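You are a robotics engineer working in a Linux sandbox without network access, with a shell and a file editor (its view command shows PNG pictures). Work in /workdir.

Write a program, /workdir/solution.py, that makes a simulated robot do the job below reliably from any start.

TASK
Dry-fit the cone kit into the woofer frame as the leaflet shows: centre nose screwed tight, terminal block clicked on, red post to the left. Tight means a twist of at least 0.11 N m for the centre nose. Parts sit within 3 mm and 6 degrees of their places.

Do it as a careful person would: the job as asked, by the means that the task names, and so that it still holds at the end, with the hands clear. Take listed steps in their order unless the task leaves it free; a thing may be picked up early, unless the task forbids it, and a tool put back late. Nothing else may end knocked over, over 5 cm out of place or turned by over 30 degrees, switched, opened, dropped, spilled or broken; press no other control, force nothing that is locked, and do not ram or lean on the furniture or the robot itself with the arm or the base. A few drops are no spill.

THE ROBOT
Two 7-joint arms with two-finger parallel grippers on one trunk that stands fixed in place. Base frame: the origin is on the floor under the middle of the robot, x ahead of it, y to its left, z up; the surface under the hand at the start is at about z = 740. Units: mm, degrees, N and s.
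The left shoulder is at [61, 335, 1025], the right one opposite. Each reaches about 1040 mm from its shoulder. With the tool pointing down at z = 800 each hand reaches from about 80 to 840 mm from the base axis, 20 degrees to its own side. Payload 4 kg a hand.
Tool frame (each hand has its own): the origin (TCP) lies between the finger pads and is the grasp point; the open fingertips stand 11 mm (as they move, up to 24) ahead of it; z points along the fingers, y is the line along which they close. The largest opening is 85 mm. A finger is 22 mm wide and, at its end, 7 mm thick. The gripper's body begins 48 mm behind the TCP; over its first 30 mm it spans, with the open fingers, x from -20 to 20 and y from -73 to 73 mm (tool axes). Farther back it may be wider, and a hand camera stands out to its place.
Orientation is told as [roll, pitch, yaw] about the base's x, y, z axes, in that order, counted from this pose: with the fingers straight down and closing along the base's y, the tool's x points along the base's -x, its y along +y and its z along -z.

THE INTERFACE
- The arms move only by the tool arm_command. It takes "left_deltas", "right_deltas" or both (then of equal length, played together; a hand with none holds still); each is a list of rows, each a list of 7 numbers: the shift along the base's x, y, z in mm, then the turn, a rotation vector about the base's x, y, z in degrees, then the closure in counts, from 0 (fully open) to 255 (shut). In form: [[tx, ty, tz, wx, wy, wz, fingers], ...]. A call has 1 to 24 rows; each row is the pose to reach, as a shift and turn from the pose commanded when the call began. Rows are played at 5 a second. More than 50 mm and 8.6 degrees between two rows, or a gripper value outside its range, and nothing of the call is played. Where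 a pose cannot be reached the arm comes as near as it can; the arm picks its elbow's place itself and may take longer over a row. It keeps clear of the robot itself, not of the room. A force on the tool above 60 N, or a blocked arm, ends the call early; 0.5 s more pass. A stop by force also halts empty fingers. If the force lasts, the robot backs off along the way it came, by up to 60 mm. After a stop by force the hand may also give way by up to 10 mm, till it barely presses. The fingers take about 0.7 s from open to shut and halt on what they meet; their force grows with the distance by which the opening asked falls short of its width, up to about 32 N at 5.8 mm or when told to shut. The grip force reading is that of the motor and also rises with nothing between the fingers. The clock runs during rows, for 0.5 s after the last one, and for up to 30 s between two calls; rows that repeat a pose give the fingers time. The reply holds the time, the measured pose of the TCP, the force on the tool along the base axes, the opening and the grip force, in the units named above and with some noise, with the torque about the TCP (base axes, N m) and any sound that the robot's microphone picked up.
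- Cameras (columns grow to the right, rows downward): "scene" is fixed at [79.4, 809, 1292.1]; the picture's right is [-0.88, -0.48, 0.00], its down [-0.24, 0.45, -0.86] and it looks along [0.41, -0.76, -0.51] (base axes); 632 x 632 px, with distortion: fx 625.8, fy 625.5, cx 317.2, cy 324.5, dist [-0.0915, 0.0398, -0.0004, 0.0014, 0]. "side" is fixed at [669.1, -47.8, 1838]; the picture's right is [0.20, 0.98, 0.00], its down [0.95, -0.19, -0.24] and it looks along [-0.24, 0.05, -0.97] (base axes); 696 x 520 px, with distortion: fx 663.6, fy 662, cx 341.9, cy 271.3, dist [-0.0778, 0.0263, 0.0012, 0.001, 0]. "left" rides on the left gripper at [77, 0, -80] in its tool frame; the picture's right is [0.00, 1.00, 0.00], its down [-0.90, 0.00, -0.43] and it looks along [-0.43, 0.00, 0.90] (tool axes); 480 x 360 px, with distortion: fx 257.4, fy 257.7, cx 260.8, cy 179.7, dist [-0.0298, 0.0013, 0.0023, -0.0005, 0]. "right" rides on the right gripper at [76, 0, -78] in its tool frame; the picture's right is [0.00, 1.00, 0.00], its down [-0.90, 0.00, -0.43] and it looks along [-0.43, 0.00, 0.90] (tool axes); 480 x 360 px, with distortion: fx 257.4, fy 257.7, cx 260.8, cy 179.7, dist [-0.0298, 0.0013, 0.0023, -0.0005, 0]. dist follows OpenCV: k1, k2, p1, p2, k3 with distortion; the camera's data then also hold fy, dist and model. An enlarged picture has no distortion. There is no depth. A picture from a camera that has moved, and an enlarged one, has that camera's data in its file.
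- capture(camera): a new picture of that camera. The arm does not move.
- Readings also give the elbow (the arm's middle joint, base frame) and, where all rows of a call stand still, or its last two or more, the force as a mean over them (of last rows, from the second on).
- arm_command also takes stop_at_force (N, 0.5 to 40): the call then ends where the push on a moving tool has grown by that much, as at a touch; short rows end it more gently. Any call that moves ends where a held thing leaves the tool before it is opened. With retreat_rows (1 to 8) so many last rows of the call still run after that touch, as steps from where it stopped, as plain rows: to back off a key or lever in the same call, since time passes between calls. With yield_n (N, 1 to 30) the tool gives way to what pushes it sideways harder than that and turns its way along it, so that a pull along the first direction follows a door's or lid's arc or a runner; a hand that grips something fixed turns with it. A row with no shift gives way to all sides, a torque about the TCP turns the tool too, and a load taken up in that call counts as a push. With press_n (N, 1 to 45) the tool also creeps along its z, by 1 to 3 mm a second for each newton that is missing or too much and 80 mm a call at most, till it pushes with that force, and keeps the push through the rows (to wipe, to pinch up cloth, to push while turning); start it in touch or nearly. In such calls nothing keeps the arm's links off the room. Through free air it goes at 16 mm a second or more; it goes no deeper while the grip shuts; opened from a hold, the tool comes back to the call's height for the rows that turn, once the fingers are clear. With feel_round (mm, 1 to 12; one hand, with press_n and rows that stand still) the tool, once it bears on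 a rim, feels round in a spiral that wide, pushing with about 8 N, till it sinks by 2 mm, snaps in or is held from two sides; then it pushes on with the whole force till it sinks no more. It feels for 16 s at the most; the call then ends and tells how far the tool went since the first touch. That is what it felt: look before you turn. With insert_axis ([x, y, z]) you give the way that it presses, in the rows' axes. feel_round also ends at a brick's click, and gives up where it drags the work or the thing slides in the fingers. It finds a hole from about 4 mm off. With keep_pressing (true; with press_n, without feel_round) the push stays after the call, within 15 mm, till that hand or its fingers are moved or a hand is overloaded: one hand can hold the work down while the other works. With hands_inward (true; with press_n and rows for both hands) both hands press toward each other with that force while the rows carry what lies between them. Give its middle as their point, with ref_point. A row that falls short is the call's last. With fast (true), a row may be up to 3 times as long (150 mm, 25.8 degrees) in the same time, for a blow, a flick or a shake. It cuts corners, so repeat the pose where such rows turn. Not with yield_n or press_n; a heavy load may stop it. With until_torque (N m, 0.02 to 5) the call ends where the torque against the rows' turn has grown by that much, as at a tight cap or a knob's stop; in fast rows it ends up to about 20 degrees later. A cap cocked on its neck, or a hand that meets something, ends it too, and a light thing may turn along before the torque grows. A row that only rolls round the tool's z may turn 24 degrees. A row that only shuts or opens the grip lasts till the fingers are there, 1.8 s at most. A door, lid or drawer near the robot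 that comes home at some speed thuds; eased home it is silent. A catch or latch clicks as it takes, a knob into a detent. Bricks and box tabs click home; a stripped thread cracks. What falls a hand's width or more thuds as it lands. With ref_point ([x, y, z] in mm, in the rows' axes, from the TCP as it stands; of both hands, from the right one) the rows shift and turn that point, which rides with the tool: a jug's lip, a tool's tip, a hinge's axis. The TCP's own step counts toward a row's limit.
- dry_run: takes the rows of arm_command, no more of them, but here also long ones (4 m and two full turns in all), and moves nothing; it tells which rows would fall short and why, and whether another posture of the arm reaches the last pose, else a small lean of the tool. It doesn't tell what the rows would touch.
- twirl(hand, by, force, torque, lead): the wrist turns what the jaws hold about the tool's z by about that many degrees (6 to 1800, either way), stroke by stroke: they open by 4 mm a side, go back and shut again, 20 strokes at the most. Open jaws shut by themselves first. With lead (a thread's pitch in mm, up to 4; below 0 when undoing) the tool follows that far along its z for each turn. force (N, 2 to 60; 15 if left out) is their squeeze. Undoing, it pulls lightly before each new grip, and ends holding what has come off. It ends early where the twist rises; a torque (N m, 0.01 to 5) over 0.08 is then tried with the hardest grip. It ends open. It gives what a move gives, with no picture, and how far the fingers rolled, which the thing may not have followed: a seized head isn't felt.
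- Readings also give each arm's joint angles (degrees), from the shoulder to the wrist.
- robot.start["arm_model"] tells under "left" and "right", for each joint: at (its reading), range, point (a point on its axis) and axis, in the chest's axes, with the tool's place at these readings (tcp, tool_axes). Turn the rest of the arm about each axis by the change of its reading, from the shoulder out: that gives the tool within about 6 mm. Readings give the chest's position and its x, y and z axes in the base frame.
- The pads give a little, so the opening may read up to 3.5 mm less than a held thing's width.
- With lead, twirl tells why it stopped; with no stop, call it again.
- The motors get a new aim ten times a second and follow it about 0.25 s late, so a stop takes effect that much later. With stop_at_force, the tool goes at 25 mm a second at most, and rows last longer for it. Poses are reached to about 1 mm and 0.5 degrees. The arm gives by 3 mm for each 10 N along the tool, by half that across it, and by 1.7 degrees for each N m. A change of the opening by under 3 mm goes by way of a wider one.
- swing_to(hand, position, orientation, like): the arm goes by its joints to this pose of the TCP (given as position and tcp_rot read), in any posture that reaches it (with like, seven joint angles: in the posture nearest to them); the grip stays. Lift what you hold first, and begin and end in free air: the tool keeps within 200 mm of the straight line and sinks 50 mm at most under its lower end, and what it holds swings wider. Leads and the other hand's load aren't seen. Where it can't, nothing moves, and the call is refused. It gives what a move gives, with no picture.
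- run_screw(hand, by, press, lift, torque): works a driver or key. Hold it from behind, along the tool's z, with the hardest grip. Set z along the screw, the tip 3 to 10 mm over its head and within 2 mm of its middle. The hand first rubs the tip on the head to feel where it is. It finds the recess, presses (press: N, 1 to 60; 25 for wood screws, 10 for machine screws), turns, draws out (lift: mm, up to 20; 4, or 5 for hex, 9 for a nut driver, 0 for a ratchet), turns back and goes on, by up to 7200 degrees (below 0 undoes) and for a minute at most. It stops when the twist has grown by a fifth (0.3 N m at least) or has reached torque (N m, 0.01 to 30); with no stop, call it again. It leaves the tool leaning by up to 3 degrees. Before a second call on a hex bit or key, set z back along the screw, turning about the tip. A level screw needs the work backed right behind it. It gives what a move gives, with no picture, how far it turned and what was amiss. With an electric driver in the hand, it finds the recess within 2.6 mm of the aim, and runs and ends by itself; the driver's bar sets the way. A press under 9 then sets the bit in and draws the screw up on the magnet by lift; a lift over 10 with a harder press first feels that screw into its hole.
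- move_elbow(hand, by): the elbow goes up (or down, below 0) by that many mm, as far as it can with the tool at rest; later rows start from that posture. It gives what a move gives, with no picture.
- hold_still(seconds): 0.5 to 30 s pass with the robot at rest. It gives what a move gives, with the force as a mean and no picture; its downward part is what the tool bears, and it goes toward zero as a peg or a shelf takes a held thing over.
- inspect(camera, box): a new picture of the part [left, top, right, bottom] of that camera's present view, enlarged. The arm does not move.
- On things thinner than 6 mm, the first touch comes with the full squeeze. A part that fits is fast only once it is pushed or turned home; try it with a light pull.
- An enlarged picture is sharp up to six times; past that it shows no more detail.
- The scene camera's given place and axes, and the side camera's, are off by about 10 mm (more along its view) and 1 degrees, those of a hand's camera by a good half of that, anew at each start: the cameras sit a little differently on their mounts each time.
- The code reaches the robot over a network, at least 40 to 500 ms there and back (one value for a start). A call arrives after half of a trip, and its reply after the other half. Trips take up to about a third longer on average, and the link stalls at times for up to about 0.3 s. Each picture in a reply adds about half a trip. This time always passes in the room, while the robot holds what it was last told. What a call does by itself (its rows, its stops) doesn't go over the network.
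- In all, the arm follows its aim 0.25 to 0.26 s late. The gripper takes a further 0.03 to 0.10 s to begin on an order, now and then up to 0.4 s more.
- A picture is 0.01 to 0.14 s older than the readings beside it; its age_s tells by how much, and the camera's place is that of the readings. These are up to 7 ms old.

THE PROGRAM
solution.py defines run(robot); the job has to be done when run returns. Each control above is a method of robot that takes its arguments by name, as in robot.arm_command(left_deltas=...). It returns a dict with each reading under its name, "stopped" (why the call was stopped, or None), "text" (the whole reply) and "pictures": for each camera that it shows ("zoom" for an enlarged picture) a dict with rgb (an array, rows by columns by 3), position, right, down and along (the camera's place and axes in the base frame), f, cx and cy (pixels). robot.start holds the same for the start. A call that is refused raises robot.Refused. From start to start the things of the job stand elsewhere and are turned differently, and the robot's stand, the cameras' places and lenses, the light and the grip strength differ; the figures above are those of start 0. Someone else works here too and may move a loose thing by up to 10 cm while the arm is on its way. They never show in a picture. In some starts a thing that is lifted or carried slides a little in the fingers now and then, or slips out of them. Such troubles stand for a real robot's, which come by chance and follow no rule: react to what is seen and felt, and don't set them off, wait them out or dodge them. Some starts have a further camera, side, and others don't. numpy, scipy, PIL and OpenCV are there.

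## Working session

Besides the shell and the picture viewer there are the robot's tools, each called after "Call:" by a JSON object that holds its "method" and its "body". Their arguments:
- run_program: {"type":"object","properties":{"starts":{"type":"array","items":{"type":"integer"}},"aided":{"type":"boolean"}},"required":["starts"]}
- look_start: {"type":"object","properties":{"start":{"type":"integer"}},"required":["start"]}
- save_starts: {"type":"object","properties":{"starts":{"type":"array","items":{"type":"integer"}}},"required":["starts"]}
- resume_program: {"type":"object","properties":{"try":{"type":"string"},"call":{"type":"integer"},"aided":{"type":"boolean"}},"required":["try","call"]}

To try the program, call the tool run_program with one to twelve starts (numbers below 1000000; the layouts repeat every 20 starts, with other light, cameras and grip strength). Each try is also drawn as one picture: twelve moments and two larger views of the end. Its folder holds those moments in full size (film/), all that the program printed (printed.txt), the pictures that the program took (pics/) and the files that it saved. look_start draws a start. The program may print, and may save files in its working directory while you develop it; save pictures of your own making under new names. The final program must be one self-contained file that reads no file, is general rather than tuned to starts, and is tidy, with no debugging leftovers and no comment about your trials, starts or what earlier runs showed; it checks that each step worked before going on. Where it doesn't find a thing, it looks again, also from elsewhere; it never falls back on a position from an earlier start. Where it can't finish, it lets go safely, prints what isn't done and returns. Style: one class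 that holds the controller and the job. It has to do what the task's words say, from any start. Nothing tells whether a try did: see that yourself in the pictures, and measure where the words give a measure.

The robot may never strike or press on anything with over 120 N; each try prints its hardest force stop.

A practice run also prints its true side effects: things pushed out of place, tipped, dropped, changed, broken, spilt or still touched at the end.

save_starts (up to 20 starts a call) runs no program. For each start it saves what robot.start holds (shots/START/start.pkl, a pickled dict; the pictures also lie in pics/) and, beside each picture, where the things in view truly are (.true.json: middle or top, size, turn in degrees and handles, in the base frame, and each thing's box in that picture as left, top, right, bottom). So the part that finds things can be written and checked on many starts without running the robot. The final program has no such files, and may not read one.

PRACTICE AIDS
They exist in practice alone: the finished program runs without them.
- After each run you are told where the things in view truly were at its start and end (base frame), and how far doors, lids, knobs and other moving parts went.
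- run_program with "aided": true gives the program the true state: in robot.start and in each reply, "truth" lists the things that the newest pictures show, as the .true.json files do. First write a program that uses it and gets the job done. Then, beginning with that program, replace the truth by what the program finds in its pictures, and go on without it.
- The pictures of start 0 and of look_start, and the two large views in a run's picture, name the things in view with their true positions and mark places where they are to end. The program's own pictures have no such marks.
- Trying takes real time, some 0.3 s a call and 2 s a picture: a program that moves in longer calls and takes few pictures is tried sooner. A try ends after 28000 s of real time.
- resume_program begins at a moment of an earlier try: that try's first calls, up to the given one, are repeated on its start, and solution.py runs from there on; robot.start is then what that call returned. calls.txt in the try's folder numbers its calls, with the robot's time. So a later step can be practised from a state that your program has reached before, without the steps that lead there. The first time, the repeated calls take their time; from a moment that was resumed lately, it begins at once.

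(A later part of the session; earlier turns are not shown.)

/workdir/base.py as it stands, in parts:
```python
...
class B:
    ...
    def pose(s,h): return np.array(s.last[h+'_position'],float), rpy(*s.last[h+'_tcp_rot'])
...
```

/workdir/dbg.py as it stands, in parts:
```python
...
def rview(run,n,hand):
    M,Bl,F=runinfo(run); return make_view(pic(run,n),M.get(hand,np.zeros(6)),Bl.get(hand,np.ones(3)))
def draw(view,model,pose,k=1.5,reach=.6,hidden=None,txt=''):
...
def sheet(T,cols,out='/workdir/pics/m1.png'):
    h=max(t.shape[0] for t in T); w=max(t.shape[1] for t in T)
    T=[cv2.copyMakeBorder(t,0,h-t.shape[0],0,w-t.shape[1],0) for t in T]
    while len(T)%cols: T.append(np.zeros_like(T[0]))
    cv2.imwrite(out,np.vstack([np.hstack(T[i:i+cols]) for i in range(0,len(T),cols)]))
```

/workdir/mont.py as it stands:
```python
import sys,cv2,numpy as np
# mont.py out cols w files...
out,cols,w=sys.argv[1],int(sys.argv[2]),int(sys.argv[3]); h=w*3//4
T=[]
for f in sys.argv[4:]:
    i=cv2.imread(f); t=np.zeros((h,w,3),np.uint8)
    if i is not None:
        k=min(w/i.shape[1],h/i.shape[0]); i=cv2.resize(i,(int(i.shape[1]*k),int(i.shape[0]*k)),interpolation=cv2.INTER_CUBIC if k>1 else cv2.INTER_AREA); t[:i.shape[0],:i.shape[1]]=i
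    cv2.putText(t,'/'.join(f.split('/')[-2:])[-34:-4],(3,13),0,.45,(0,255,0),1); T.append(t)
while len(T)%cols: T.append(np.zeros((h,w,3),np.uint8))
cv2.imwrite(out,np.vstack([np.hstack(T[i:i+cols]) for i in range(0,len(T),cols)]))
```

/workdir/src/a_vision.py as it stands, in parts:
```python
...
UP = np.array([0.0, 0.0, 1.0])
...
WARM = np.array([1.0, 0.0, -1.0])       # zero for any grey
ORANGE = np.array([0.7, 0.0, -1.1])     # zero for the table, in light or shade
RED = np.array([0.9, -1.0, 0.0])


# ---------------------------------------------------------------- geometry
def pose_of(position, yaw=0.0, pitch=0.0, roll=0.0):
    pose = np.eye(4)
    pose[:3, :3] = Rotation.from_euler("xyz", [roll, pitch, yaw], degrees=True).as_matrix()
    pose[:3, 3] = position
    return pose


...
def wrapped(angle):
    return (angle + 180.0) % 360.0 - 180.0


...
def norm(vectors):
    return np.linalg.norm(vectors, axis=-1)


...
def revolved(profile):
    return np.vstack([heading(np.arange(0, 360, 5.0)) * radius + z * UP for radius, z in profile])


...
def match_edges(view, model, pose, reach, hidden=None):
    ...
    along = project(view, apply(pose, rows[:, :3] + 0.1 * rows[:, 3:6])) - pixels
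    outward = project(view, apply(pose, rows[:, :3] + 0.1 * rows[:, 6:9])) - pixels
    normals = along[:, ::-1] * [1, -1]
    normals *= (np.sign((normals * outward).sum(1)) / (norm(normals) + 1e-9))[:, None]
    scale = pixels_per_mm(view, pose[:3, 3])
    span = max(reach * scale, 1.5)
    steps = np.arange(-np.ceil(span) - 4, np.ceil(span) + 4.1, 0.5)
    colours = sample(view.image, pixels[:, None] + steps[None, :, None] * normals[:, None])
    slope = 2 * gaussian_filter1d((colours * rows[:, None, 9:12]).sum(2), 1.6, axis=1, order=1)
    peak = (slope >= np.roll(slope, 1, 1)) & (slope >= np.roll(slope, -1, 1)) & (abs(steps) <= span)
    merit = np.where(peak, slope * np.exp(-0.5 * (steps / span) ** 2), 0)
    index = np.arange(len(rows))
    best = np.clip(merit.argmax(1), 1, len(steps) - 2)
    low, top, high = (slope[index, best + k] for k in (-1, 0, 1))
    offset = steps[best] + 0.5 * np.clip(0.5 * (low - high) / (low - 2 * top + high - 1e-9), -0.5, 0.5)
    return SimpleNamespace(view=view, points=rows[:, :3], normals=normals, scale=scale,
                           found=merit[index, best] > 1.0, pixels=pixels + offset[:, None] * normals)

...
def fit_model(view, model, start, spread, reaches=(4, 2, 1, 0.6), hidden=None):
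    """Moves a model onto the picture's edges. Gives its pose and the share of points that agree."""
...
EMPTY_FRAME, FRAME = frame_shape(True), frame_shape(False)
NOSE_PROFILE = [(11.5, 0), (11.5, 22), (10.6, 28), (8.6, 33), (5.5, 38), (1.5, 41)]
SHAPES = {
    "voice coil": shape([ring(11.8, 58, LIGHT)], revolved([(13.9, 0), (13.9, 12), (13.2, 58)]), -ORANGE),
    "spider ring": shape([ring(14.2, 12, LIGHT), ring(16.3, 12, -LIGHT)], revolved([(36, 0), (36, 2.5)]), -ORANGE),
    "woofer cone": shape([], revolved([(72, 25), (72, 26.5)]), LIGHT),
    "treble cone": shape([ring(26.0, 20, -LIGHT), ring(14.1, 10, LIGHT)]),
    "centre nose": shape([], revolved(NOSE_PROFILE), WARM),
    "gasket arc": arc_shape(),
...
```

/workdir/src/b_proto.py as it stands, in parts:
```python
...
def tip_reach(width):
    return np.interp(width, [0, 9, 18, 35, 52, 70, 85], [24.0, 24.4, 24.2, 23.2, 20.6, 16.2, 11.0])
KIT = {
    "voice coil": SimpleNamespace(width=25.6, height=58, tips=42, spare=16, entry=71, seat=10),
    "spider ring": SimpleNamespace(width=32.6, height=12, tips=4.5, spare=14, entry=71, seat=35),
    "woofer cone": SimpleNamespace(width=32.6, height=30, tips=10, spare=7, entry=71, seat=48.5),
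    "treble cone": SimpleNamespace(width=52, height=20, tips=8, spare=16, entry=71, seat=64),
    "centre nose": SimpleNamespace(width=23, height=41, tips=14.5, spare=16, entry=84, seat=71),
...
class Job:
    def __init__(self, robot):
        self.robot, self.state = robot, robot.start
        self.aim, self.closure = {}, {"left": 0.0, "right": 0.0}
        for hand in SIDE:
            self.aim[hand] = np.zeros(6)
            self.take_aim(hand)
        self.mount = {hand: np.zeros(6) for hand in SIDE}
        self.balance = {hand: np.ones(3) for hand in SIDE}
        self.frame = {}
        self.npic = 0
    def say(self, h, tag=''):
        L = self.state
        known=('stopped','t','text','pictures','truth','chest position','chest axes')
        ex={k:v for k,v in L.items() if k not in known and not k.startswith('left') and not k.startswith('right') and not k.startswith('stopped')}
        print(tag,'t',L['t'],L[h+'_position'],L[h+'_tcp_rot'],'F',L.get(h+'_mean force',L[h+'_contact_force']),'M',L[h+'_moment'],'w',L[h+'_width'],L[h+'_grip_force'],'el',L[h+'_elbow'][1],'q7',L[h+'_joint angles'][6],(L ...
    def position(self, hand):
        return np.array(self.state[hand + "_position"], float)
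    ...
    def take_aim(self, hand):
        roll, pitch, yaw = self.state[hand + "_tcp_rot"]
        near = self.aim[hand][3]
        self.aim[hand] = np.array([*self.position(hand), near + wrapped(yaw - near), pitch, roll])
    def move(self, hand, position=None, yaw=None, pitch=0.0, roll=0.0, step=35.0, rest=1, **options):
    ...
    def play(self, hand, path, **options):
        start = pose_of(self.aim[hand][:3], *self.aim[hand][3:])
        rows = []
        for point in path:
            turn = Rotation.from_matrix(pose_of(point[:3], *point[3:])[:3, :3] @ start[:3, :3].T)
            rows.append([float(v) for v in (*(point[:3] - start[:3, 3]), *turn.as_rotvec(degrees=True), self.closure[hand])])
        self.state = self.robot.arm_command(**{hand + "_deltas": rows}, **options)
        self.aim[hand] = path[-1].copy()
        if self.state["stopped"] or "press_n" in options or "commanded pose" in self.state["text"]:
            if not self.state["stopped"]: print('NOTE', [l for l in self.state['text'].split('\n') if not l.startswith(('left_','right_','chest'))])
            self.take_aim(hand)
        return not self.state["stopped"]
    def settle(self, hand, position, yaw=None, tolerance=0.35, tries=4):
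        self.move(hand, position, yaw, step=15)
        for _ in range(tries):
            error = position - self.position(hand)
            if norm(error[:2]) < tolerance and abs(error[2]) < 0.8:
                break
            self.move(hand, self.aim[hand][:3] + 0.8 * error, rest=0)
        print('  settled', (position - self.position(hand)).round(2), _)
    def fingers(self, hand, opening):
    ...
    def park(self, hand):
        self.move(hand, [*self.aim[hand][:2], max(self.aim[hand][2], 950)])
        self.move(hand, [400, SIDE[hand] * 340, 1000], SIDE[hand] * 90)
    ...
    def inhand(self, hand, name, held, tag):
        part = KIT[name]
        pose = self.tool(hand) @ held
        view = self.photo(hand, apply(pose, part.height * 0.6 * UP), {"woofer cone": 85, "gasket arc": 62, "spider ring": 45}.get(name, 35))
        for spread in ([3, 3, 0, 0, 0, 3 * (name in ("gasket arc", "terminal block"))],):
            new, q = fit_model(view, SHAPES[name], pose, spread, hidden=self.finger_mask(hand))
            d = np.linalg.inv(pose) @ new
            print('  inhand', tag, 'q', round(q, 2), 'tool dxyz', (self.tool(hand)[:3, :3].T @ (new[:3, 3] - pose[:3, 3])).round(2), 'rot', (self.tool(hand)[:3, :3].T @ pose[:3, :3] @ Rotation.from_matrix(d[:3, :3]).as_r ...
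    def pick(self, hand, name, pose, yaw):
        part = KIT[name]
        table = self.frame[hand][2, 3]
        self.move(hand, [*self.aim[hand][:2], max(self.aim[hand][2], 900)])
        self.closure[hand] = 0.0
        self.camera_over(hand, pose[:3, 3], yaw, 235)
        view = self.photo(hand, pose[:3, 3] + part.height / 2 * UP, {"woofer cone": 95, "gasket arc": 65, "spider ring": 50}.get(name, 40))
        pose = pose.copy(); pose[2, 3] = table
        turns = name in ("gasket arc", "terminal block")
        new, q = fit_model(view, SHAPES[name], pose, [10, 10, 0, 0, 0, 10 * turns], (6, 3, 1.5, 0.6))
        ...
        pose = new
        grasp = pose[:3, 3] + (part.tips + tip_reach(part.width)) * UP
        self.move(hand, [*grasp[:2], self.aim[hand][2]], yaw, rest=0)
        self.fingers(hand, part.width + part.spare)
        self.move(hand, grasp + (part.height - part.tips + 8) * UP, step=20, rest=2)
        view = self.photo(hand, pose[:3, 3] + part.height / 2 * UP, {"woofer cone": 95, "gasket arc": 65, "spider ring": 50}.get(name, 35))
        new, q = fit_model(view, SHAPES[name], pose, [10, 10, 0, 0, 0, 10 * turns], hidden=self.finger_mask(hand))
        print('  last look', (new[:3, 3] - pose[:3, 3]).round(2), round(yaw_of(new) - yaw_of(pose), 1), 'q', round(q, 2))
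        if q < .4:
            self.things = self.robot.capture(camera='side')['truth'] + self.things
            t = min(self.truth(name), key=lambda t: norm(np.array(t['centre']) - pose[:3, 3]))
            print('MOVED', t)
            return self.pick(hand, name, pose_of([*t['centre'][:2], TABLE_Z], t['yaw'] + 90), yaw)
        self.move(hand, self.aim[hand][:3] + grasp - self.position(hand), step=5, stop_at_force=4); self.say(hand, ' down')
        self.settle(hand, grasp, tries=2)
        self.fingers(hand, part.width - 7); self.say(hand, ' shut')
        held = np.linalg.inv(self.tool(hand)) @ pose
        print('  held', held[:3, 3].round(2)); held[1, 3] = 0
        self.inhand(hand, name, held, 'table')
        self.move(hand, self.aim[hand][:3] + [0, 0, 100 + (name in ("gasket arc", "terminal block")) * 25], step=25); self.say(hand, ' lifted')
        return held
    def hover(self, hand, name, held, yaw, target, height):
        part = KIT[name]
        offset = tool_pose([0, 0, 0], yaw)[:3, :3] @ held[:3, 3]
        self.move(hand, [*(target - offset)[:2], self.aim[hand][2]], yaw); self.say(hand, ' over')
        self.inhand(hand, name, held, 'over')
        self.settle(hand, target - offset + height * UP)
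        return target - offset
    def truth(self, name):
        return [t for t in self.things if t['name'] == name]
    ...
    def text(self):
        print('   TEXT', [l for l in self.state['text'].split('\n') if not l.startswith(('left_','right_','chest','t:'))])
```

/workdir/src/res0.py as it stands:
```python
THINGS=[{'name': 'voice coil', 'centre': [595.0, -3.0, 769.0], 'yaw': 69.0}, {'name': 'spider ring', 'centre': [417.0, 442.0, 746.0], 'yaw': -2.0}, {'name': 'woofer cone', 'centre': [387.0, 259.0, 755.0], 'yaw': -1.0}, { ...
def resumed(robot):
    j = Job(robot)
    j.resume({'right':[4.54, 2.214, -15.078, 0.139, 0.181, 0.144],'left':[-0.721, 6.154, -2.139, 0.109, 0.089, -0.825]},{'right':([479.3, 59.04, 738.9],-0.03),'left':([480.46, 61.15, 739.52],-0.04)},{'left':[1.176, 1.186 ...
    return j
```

```bash
cd /workdir; python3 - <<'E'
s=open('src/b_proto.py').read()
s=s.replace("def pick(self, hand, name, pose, yaw):\n","def pick(self, hand, name, pose, yaw, depth=0):\n        assert depth < 3\n")
s=s.replace("""            self.things = self.robot.capture(camera='side')['truth'] + self.things
            t = min(self.truth(name), key""","""            self.move(hand, [*self.aim[hand][:2], 950])
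            t = min([t for t in self.robot.capture(camera=hand)['truth'] if t['name'] == name], key""")
s=s.replace("t['yaw'] + 90), yaw)","t['yaw'] + 90), yaw, depth + 1)")
s=s.replace("        self.aim[hand] = path[-1].copy()\n","        self.aim[hand] = path[-1].copy()\n        assert self.state['t'] < 600\n")
open('src/b_proto.py','w').write(s)
E
sed -n '/^def run(robot)/,$p' solution.py > src/r1.py; cat src/a_vision.py src/b_proto.py src/res0.py src/r1.py > solution.py; python3 -c "import solution"
```

```text
(no output)
```

Call:
{"method": "resume_program", "body": {"try": "005_start0", "call": 104, "aided": true}}

```text
start 0: the program ran to its end; ended at 272 s after 82 calls; force stops 0; side effects: wf whizzer is still touched; picture: runs/007_start0/film.png
truly, at the start (base frame, mm): voice coil middle [595.0, -3.0, 769.0], turned 69.0 degrees; spider ring middle [417.0, 442.0, 746.0], turned -2.0 degrees; woofer cone middle [387.0, 259.0, 755.0], turned -1.0 degrees; treble cone middle [548.0, -85.0, 750.0], turned 114.0 degrees; gasket arc middle [414.0, -143.0, 745.0], turned -142.0 degrees; gasket arc middle [470.0, -402.0, 745.0], turned 118.0 degrees; gasket arc middle [543.0, -230.0, 745.0], turned 81.0 degrees; gasket arc middle [359.0, -275.0, 745.0], turned 64.0 degrees; centre nose middle [660.0, -270.0, 760.0], turned 178.0 degrees; terminal block middle [642.0, -324.0, 750.0], turned -57.0 degrees; woofer frame middle [466.0, 60.0, 782.0], turned -90.0 degrees; leaflet middle [799.0, 97.0, 873.0], turned -95.0 degrees
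truly, at the end (base frame, mm): voice coil middle [480.0, 60.0, 781.0], turned 116.0 degrees; spider ring middle [480.0, 61.0, 782.0], turned -3.0 degrees; woofer cone middle [478.0, 60.0, 803.0], turned -1.0 degrees; treble cone middle [489.0, 65.0, 815.0], turned 75.0 degrees; gasket arc middle [414.0, -143.0, 745.0], turned -142.0 degrees; gasket arc middle [470.0, -402.0, 745.0], turned 118.0 degrees; gasket arc middle [543.0, -230.0, 745.0], turned 81.0 degrees; gasket arc middle [359.0, -275.0, 745.0], turned 64.0 degrees; centre nose middle [508.0, 77.0, 820.0], turned -63.0 degrees; terminal block middle [642.0, -324.0, 750.0], turned -57.0 degrees; woofer frame middle [467.0, 60.0, 782.0], turned -90.0 degrees; leaflet middle [799.0, 97.0, 873.0], turned -95.0 degrees; bezel ring middle [360.0, 620.0, 755.0], turned -90.0 degrees; round grille middle [460.0, 620.0, 744.0], turned -90.0 degrees; torn driver middle [560.0, 620.0, 754.0], turned -90.0 degrees
04.0, 824.0]), ('woofer frame', [466.0, 60.0, 782.0], -90.0, 0, [740.0, 824.0])]
centre nose seen [ 657.51 -268.69  738.9 ] 0.0 from [ 660.  -270.   738.9] 0.0 q 0.21
  last look [ 2.14 -2.89  0.  ] 0.0 q 0.26
MOVED {'name': 'centre nose', 'centre': [660.0, -270.0, 760.0], 'size': [23.0, 23.0, 41.0], 'yaw': 178.0, 'tilt': 0, 'foot_top_z': [740.0, 781.0]}
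centre nose seen [ 658.33 -268.34  738.9 ] -92.0 from [ 660.  -270.   738.9] -92.0 q 0.31
  last look [ 1.67 -2.91  0.  ] 0.0 q 0.32
MOVED {'name': 'centre nose', 'centre': [660.0, -270.0, 760.0], 'size': [23.0, 23.0, 41.0], 'yaw': 178.0, 'tilt': 0, 'foot_top_z': [740.0, 781.0]}
centre nose seen [ 656.8  -270.24  738.9 ] -92.0 from [ 660.  -270.   738.9] -92.0 q 0.31
  last look [ 3.12 -1.13  0.  ] 0.0 q 0.42
 down t 232.0 [658.4, -269.7, 777.2] [0.2, -0.1, -59.9] F [-0.4, -0.7, 0.0] M [-0.02, 0.0, 0.03] w 39.3 0.0 el -378.2 q7 97.3  
  settled [ 0.5  -0.44 -0.19] 1
 shut t 236.0 [656.8, -270.7, 777.6] [0.2, -0.1, -59.9] F [-0.06, 0.05, 0.05] M [-0.03, 0.0, -0.01] w 22.4 31.0 el -380.1 q7 97.3  
  held [ 0.47  0.09 38.7 ]
  inhand table q 0.43 tool dxyz [-3.95 -1.02  0.  ] rot [-0.  0. -0.]
 lifted t 238.3 [657.4, -268.3, 877.5] [0.2, -0.1, -59.9] F [-0.1, 0.2, -0.4] M [-0.02, 0.0, -0.02] w 22.4 31.1 el -379.0 q7 99.6  
 over t 241.9 [478.9, 56.2, 876.7] [0.0, 0.2, -89.7] F [0.5, 0.2, 0.8] M [-0.05, -0.03, -0.04] w 22.4 30.8 el -177.2 q7 36.3  
  inhand over q 0.33 tool dxyz [-3.04  0.28  0.01] rot [ 0. -0. -0.]
  settled [ 1.4  -0.23 -0.7 ] 3
 nose touch t 247.4 [477.3, 58.4, 861.5] [0.0, 0.2, -89.7] F [-0.7, -0.7, 1.2] M [-0.01, 0.0, 0.0] w 22.4 31.2 el -175.6 q7 35.7 stopped in row 4 (right hand): the force on the tool changed by as much as was asked; the  
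  foot [-2.   -0.17 83.9 ]
  inhand touch q 0.31 tool dxyz [-3.07  0.25  0.01] rot [ 0. -0. -0.]
NOTE ['t: 248.7', "right joints allow a turn about the tool's z of: [260.0, -160.0]"]
 pressed t 248.7 [477.4, 59.0, 861.4] [0.1, 0.2, -89.7] F [-0.33, -0.77, 3.23] M [-0.04, -0.01, 0.01] w 22.4 31.2 el -174.0 q7 35.6  
  foot [-1.9   0.43 83.8 ]
 twirl t 272.2 [479.4, 58.2, 863.3] [0.1, 0.0, -149.6] F [-0.26, 0.08, 1.68] M [0.01, 0.03, 0.0] w 0.0 22.0 el -145.5 q7 -15.7 the grip shut on nothing {'fingers rolled': 240.0, 'strokes': 2}
   TEXT ['fingers rolled: 240.0', 'strokes: 2', 'stopped: the grip shut on nothing']
  foot [ 0.1  -0.37 85.7 ]
[([508.0, 77.0, 820.0], -63.0, 94, [803.0, 836.0])]
  inhand twirl q 0.0 tool dxyz [0. 0. 0.] rot [-0. -0.  0.]
```

```bash
cd /workdir; tail -n +5 runs/007_start0/printed.txt | cut -c1-330 | head -32
```

```text
treble cone seen [548.41 -85.89 738.9 ] 0.0 from [548.  -85.  738.9] 0.0 q 1.0
  last look [ 0.92 -0.44  0.  ] 0.0 q 0.05
MOVED {'name': 'treble cone', 'centre': [553.0, -139.0, 750.0], 'size': [52.0, 49.0, 20.0], 'yaw': 112.0, 'tilt': 0, 'foot_top_z': [740.0, 760.0]}
treble cone seen [ 552.99 -140.06  738.9 ] -158.0 from [ 553.  -139.   738.9] -158.0 q 1.0
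  last look [-0.24 -0.31  0.  ] 0.0 q 1.0
 down t 177.8 [551.0, -141.3, 767.8] [0.2, 0.1, -30.0] F [0.0, 0.0, -0.3] M [0.01, -0.02, 0.01] w 68.1 0.0 el -326.1 q7 101.3  
  settled [-0.21 -0.26  0.3 ] 1
 shut t 180.9 [553.1, -139.8, 767.2] [0.2, 0.1, -30.0] F [0.15, 0.05, 0.03] M [-0.01, 0.01, 0.01] w 49.6 17.9 el -327.6 q7 101.4  
  held [-0.08 -0.38 28.3 ]
  inhand table q 0.75 tool dxyz [ 0.47 -0.8  -0.  ] rot [ 0.  0. -0.]
 lifted t 183.3 [554.3, -140.2, 866.9] [0.2, 0.1, -30.0] F [0.6, -1.1, -0.4] M [-0.01, 0.04, -0.01] w 49.6 18.1 el -338.3 q7 105.8  
 over t 186.2 [478.6, 59.4, 867.8] [0.4, 0.1, -90.0] F [-0.5, -0.6, -0.3] M [-0.02, -0.02, 0.02] w 49.6 18.7 el -176.6 q7 34.6  
  inhand over q 0.83 tool dxyz [-0.97  0.19 -0.  ] rot [-0. -0.  0.]
  settled [ 0.2   0.02 -0.2 ] 1
 inserted t 189.8 [479.4, 59.7, 831.3] [-0.1, -0.1, -90.0] F [0.2, 0.1, 0.2] M [0.01, -0.01, 0.0] w 49.0 17.6 el -168.8 q7 34.0 stopped in row 4 (right hand): the force on the tool changed by as much as was asked; the  
  foot at [ 0.1   0.58 64.1 ]
 still t 190.8 [478.6, 59.3, 831.2] [-0.1, -0.1, -90.0] F [0.19, 0.16, 0.14] M [0.03, 0.02, 0.0] w 49.0 18.1 el -167.8 q7 34.0  
  inhand seated q 0.91 tool dxyz [-1.21 -0.04 -0.  ] rot [-0.  0.  0.]
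TRUTH [('voice coil', [480.0, 60.0, 781.0], 116.0, 0, [752.0, 810.0]), ('spider ring', [480.0, 61.0, 782.0], -3.0, 0, [776.0, 788.0]), ('woofer cone', [479.0, 60.0, 803.0], 0.0, 0, [788.0, 818.0]), ('treble cone', [479.0, 60.0, 814.0], 53.0, 0, [804.0, 824.0]), ('woofer frame', [466.0, 60.0, 782.0], -90.0, 0, [740.0, 824.0])]
centre nose seen [ 657.51 -268.69  738.9 ] 0.0 from [ 660.  -270.   738.9] 0.0 q 0.21
  last look [ 2.14 -2.89  0.  ] 0.0 q 0.26
MOVED {'name': 'centre nose', 'centre': [660.0, -270.0, 760.0], 'size': [23.0, 23.0, 41.0], 'yaw': 178.0, 'tilt': 0, 'foot_top_z': [740.0, 781.0]}
centre nose seen [ 658.33 -268.34  738.9 ] -92.0 from [ 660.  -270.   738.9] -92.0 q 0.31
  last look [ 1.67 -2.91  0.  ] 0.0 q 0.32
MOVED {'name': 'centre nose', 'centre': [660.0, -270.0, 760.0], 'size': [23.0, 23.0, 41.0], 'yaw': 178.0, 'tilt': 0, 'foot_top_z': [740.0, 781.0]}
centre nose seen [ 656.8  -270.24  738.9 ] -92.0 from [ 660.  -270.   738.9] -92.0 q 0.31
  last look [ 3.12 -1.13  0.  ] 0.0 q 0.42
 down t 232.0 [658.4, -269.7, 777.2] [0.2, -0.1, -59.9] F [-0.4, -0.7, 0.0] M [-0.02, 0.0, 0.03] w 39.3 0.0 el -378.2 q7 97.3  
  settled [ 0.5  -0.44 -0.19] 1
 shut t 236.0 [656.8, -270.7, 777.6] [0.2, -0.1, -59.9] F [-0.06, 0.05, 0.05] M [-0.03, 0.0, -0.01] w 22.4 31.0 el -380.1 q7 97.3  
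  held [ 0.47  0.09 38.7 ]
  inhand table q 0.43 tool dxyz [-3.95 -1.02  0.  ] rot [-0.  0. -0.]
```

```bash
cd /workdir/runs/007_start0; P=($(ls pics/*zoom.png | sort)); echo ${P[@]} | sed 's/pics.//g;s/_zoom.png//g'; python3 ../../mont.py ../../pics/m1.png 4 400 ${P[@]: -15:5} ${P[@]: -10:2} ${P[@]: -5:5}
```

```text
135 140 145 150 155 159 164 169 173 178 183 188 193 198 204 208 215 219
```

View /workdir/pics/m1.png

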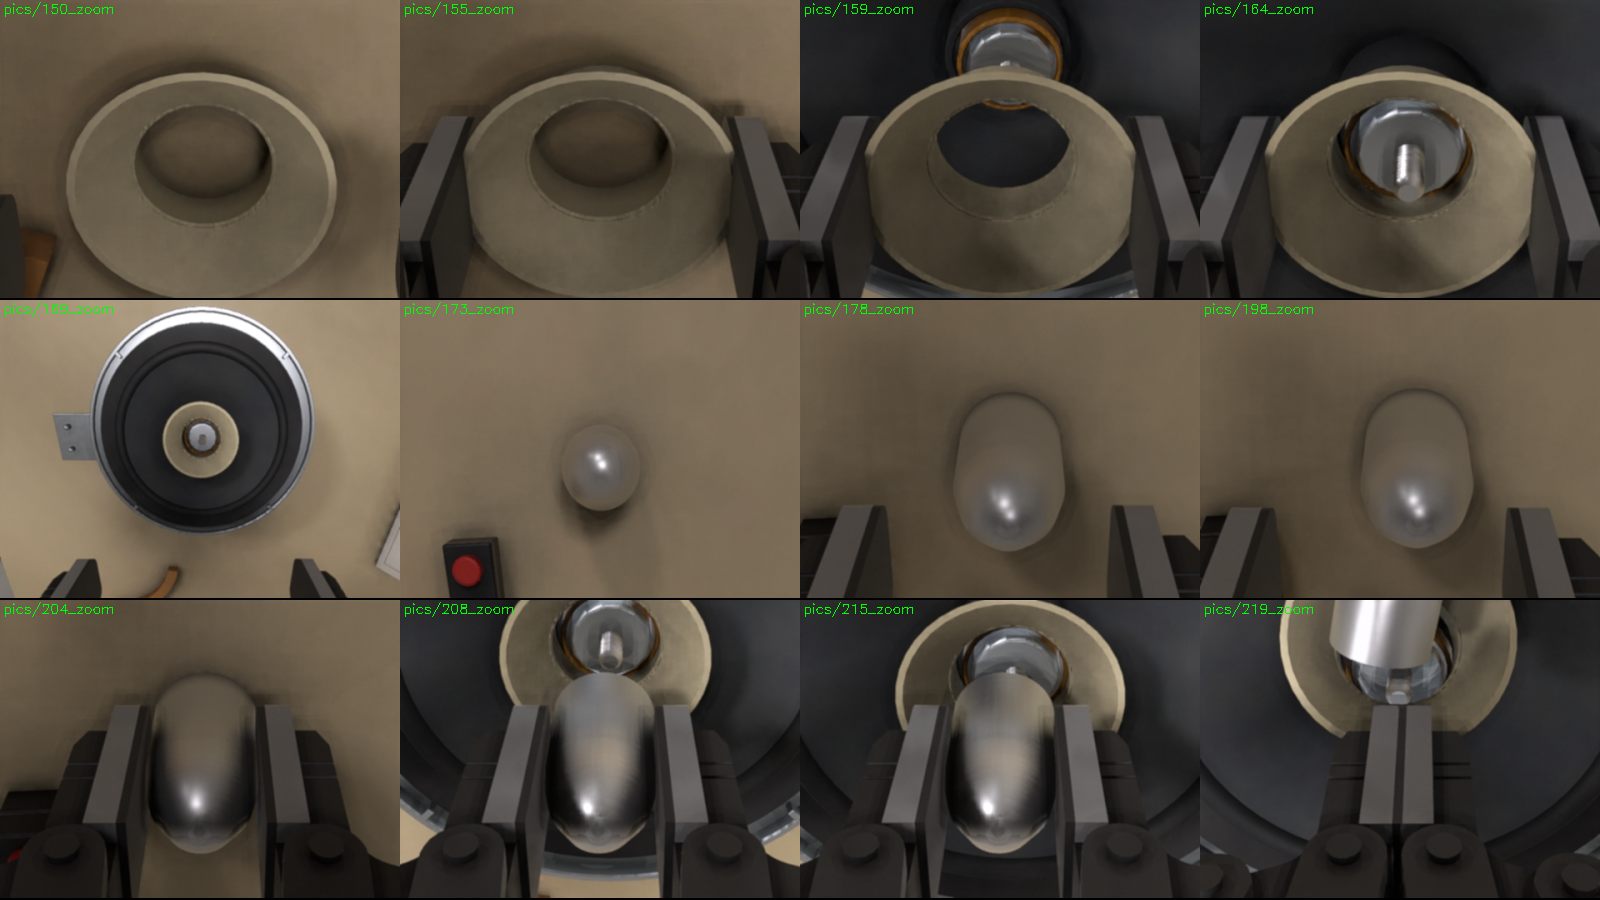

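```bash
cd /workdir; python3 - <<'E'
s=open('src/a_vision.py').read()
s=s.replace("""    slope = 2 * gaussian_filter1d((colours * rows[:, None, 9:12]).sum(2), 1.6, axis=1, order=1)
""","""    change = 2 * gaussian_filter1d(colours, 1.6, axis=1, order=1)
    keys = rows[:, None, 9:12]
    slope = np.where(keys.any(2), (change * keys).sum(2), norm(change))
""")
s=s.replace("RED = np.array([0.9, -1.0, 0.0])\n","RED = np.array([0.9, -1.0, 0.0])\nANY = np.zeros(3)                       # any change of colour\n")
s=s.replace("revolved(NOSE_PROFILE), WARM","revolved(NOSE_PROFILE), ANY")
s=s.replace("[(11.5, 0), (11.5, 22), (10.6, 28), (8.6, 33), (5.5, 38), (1.5, 41)]","[(11.3, 0), (11.3, 23), (10.6, 28), (8.6, 33), (5.2, 38), (1.4, 41)]")
open('src/a_vision.py','w').write(s)
E
cat > t1.py <<'E'
from dbg import *
run='007_start0'; T=[]
for n in (173,178,183,188,193,198,204):
    v=rview(run,n,'right'); o=[]
    for d in ((0,0),(3,0),(0,-3),(-3,3)):
        q,s=fit_model(v,SHAPES['centre nose'],pose_of([660+d[0],-271+d[1],739]),[5,5,0,0,0,0]); o.append((q[:2,3].round(2).tolist(),round(s,2)))
    print(n,o)
    if n in(173,178,204): T.append(draw(v,SHAPES['centre nose'],q,1))
sheet(T,3)
E
python3 t1.py
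cat src/a_vision.py src/b_proto.py > solution.py; cat >> solution.py <<'E'
def run(robot):
    j=Job(robot); h='right'
    j.park('left')
    def log(tag): print(tag.ljust(10),(j.position(h)-j.aim[h][:3]).round(1),end='\n')
    j.move(h,[480,60,900],-90,rest=0); log('arrive')
    for i in range(3): j.state=robot.hold_still(seconds=0.5); log('still')
    for i in range(8): j.move(h,j.aim[h][:3]-2*UP,rest=0); log('down2')
    j.state=robot.hold_still(seconds=1); log('still')
    for d in [(.4,0)]*4+[(-.4,0)]*4+[(0,.4)]*4+[(0,-.4)]*4: j.move(h,j.aim[h][:3]+[*d,0],rest=0); log(str(d))
    for k in range(3):
        j.move(h,j.aim[h][:3]+[0,0,20],rest=1); log('up')
        j.move(h,j.aim[h][:3]-[0,0,20],step=2,stop_at_force=3); log('slow down')
    for k in range(4):
        a=j.aim[h].copy(); j.play(h,[a+[0,0,s,0,0,0] for s in (3,-3,2,-2,1,-1,0)]); log('dither z')
    for k in range(4):
        a=j.aim[h].copy(); j.play(h,[a+[r*np.cos(t),r*np.sin(t),r*np.cos(t*.7),0,0,0] for r,t in zip(np.linspace(2.5,0,10),np.arange(10)*2.2+k)]); log('spiral')
E
```

```text
173 [([660.06, -271.34], np.float64(0.62)), ([660.06, -271.34], np.float64(0.62)), ([660.05, -271.35], np.float64(0.62)), ([658.01, -268.08], np.float64(0.53))]
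178 [([660.3, -271.71], np.float64(0.88)), ([660.31, -271.71], np.float64(0.88)), ([660.3, -271.71], np.float64(0.88)), ([660.27, -271.65], np.float64(0.88))]
183 [([660.3, -271.56], np.float64(0.58)), ([660.31, -271.56], np.float64(0.58)), ([660.31, -271.56], np.float64(0.58)), ([657.99, -268.88], np.float64(0.4))]
188 [([660.39, -271.55], np.float64(0.88)), ([660.39, -271.58], np.float64(0.86)), ([660.39, -271.55], np.float64(0.88)), ([660.36, -271.55], np.float64(0.83))]
193 [([660.25, -271.48], np.float64(0.61)), ([660.26, -271.48], np.float64(0.58)), ([660.24, -271.48], np.float64(0.6)), ([657.99, -269.17], np.float64(0.58))]
198 [([660.28, -271.46], np.float64(0.86)), ([660.28, -271.46], np.float64(0.86)), ([660.28, -271.46], np.float64(0.86)), ([660.27, -271.45], np.float64(0.85))]
204 [([658.43, -273.92], np.float64(0.62)), ([662.21, -272.39], np.float64(0.43)), ([658.1, -274.23], np.float64(0.68)), ([658.17, -270.14], np.float64(0.6))]
```

View /workdir/pics/m1.png

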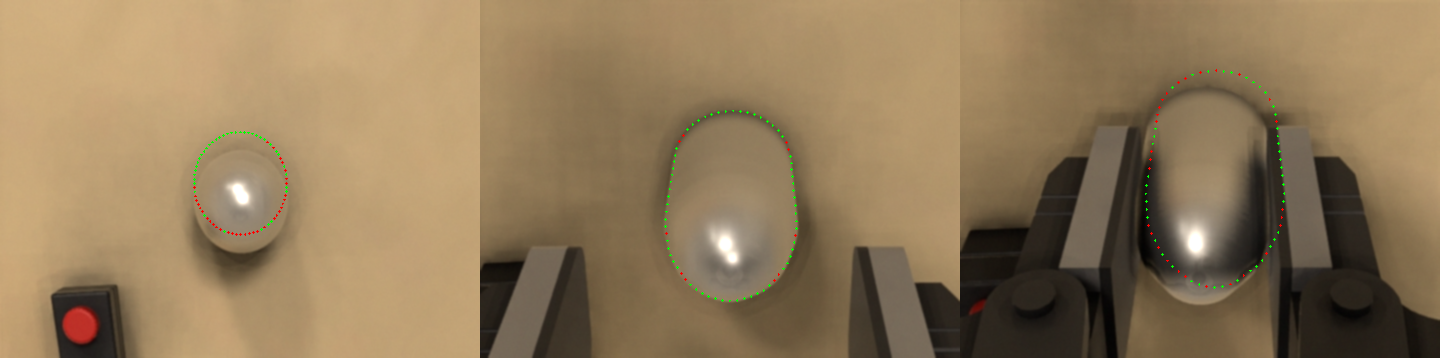

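Call:
{"method": "run_program", "body": {"starts": [0], "aided": true}}

```text
start 0: the program ran to its end; ended at 61 s after 45 calls; force stops 0; side effects: none; picture: runs/008_start0/film.png
truly, at the start (base frame, mm): voice coil middle [595.0, -3.0, 769.0], turned 69.0 degrees; spider ring middle [417.0, 442.0, 746.0], turned -2.0 degrees; woofer cone middle [387.0, 259.0, 755.0], turned -1.0 degrees; treble cone middle [548.0, -85.0, 750.0], turned 114.0 degrees; gasket arc middle [414.0, -143.0, 745.0], turned -142.0 degrees; gasket arc middle [470.0, -402.0, 745.0], turned 118.0 degrees; gasket arc middle [543.0, -230.0, 745.0], turned 81.0 degrees; gasket arc middle [359.0, -275.0, 745.0], turned 64.0 degrees; centre nose middle [660.0, -270.0, 760.0], turned 178.0 degrees; terminal block middle [642.0, -324.0, 750.0], turned -57.0 degrees; woofer frame middle [466.0, 60.0, 782.0], turned -90.0 degrees; leaflet middle [799.0, 97.0, 873.0], turned -95.0 degrees
truly, at the end (base frame, mm): voice coil middle [595.0, -3.0, 769.0], turned 69.0 degrees; spider ring middle [417.0, 442.0, 746.0], turned -2.0 degrees; woofer cone middle [387.0, 259.0, 755.0], turned -1.0 degrees; treble cone middle [548.0, -85.0, 750.0], turned 114.0 degrees; gasket arc middle [414.0, -143.0, 745.0], turned -142.0 degrees; gasket arc middle [470.0, -402.0, 745.0], turned 118.0 degrees; gasket arc middle [543.0, -230.0, 745.0], turned 81.0 degrees; gasket arc middle [359.0, -275.0, 745.0], turned 64.0 degrees; centre nose middle [660.0, -270.0, 760.0], turned 178.0 degrees; terminal block middle [642.0, -324.0, 750.0], turned -57.0 degrees; woofer frame middle [466.0, 60.0, 782.0], turned -90.0 degrees; leaflet middle [799.0, 97.0, 873.0], turned -95.0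 degrees; bezel ring middle [360.0, 620.0, 755.0], turned -90.0 degrees; round grille middle [460.0, 620.0, 744.0], turned -90.0 degrees; torn driver middle [560.0, 620.0, 754.0], turned -90.0 degrees
arrive     [-1.3 -1.   0. ]
still      [-0.2 -0.7  0. ]
still      [-0.2 -0.7  0.1]
still      [-0.2 -0.7  0. ]
down2      [-1.7 -0.2  0.1]
down2      [-1.7 -0.2 -0.4]
down2      [-1.6  0.1 -0.9]
down2      [ 0.  -0.2  0.5]
down2      [ 0.  -0.4  0. ]
down2      [ 0.5 -1.2 -0.2]
down2      [-0.2 -0.2 -0.6]
down2      [ 0.  -0.3  0.7]
still      [ 0.  -0.2  0.6]
(0.4, 0)   [-0.4 -0.2  0.6]
(0.4, 0)   [-0.2  0.2 -0.6]
(0.4, 0)   [-0.6  0.3  1. ]
(0.4, 0)   [-1.   0.2  0.9]
(-0.4, 0)  [-0.8  0.  -0.5]
(-0.4, 0)  [-0.4  0.1 -0.5]
(-0.4, 0)  [0.2 0.2 0.4]
(-0.4, 0)  [0.7 0.2 0.6]
(0, 0.4)   [0.2 1.  1.2]
(0, 0.4)   [-0.5  1.4  1. ]
(0, 0.4)   [-0.1  0.  -0.1]
(0, 0.4)   [-0.7  0.5 -0.2]
(0, -0.4)  [-0.7 -0.8  0.4]
(0, -0.4)  [-0.5 -0.3  0.6]
(0, -0.4)  [-0.5 -0.9  0.3]
(0, -0.4)  [-0.5 -0.3  0.5]
up         [ 0.6  0.2 -0.6]
slow down  [-0.6  0.3 -0.2]
up         [-0.4  0.6 -0.8]
slow down  [-0.1 -0.2 -0.5]
up         [ 0.1  0.1 -0.5]
slow down  [ 0.2  0.  -0.1]
dither z   [-0.1  0.   0.2]
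dither z   [0.  0.2 1.6]
dither z   [ 0.4 -0.4 -0.9]
dither z   [ 1.2  0.3 -0.4]
spiral     [ 0.2  1.1 -0.6]
spiral     [1.2 0.4 0.2]
spiral     [-0.1  0.   0.4]
spiral     [-0.2  1.   0. ]
```

```bash
cd /workdir; grep -n hold_still runs/007_start0/calls.txt | tail -3; python3 - <<'E'
s=open('src/b_proto.py').read()
s=s.replace("""        if q < .4:""","""        if q > .6: pose = new; grasp = pose[:3, 3] + (part.tips + tip_reach(part.width)) * UP
        if q < .4:""")
s=s.replace("""        self.move(hand, self.aim[hand][:3] + grasp - self.position(hand), step=5, stop_at_force=4); self.say(hand, ' down')
        self.settle(hand, grasp, tries=2)
""","""        self.move(hand, grasp, step=5, stop_at_force=4)
""")
s=s.replace("""        self.move(hand, position, yaw, step=15)
        for _ in range(tries):
            error = position - self.position(hand)
            if norm(error[:2]) < tolerance and abs(error[2]) < 0.8:
                break
            self.move(hand, self.aim[hand][:3] + 0.8 * error, rest=0)
        print('  settled', (position - self.position(hand)).round(2), _)""","""        for _ in range(tries):
            self.move(hand, position, yaw, step=15)
            error = position - self.position(hand)
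            if norm(error[:2]) < 0.7:
                break
        print('  settled', (position - self.position(hand)).round(2), _)""")
s=s.replace("""            self.take_aim(hand)
        return not""","""            self.take_aim(hand)
        elif len(path) > 1 and np.array_equal(path[-1], path[-2]):
            roll, pitch, yaw = self.state[hand + "_tcp_rot"]
            self.aim[hand] += 0.25 * np.r_[self.position(hand) - self.aim[hand][:3], wrapped(np.array([yaw, pitch, roll]) - self.aim[hand][3:])]
        return not""")
open('src/b_proto.py','w').write(s)
E
cat > src/r1.py <<'E'
def run(robot):
    j = resumed(robot); h='right'
    name='centre nose'; part=KIT[name]
    held=j.pick(h,name,pose_of([660,-271,740]),-60)
    base=j.hover(h,name,held,-90,j.frame[h][:3,3],part.entry+3)
    j.move(h,j.aim[h][:3]-16*UP,step=2,stop_at_force=3); j.say(h,' nose touch'); print('  foot',(j.position(h)-base).round(2))
    j.inhand(h,name,held,'touch')
    j.play(h,[j.aim[h]]*3,press_n=5,feel_round=2); j.say(h,' felt'); j.text(); print('  foot',(j.position(h)-base).round(2))
    for i in range(5):
        j.state=robot.twirl(hand=h,by=360,force=20,torque=0.16,lead=1.0); j.take_aim(h); j.say(h,' twirl'); j.text(); print('  foot',(j.position(h)-base).round(2))
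        print([(t['name'],t['centre'],t['yaw'],t['tilt'],t['foot_top_z']) for t in j.state['truth'] if t['name'] in (name,'woofer frame')])
        j.inhand(h,name,held,'twirl')
        if j.state['stopped']: break
E
cat src/a_vision.py src/b_proto.py src/res0.py src/r1.py > solution.py
```

```text
104:104 149.7 s hold_still
136:136 190.8 s hold_still
142:142 196.5 s hold_still
```

```bash
cd /workdir; ls; ls src runs; wc -l src/*.py solution.py
```

```text
base.py
cal0.npy
cal0L.npy
cal0R.npy
cal1.py
cal2.py
cal3.py
dbg.py
mont.py
o2.py
ov.py
pics
prof.py
runs
shots
solution.py
src
start0
t1.py
t_cal.py
tools.py
vis.py
runs:
002_start0
003_start0
004_start0
005_start0
006_start0
007_start0
008_start0

src:
a_vision.py
b_proto.py
r1.py
res0.py
  334 src/a_vision.py
  216 src/b_proto.py
   13 src/r1.py
    5 src/res0.py
  568 solution.py
 1136 total
```

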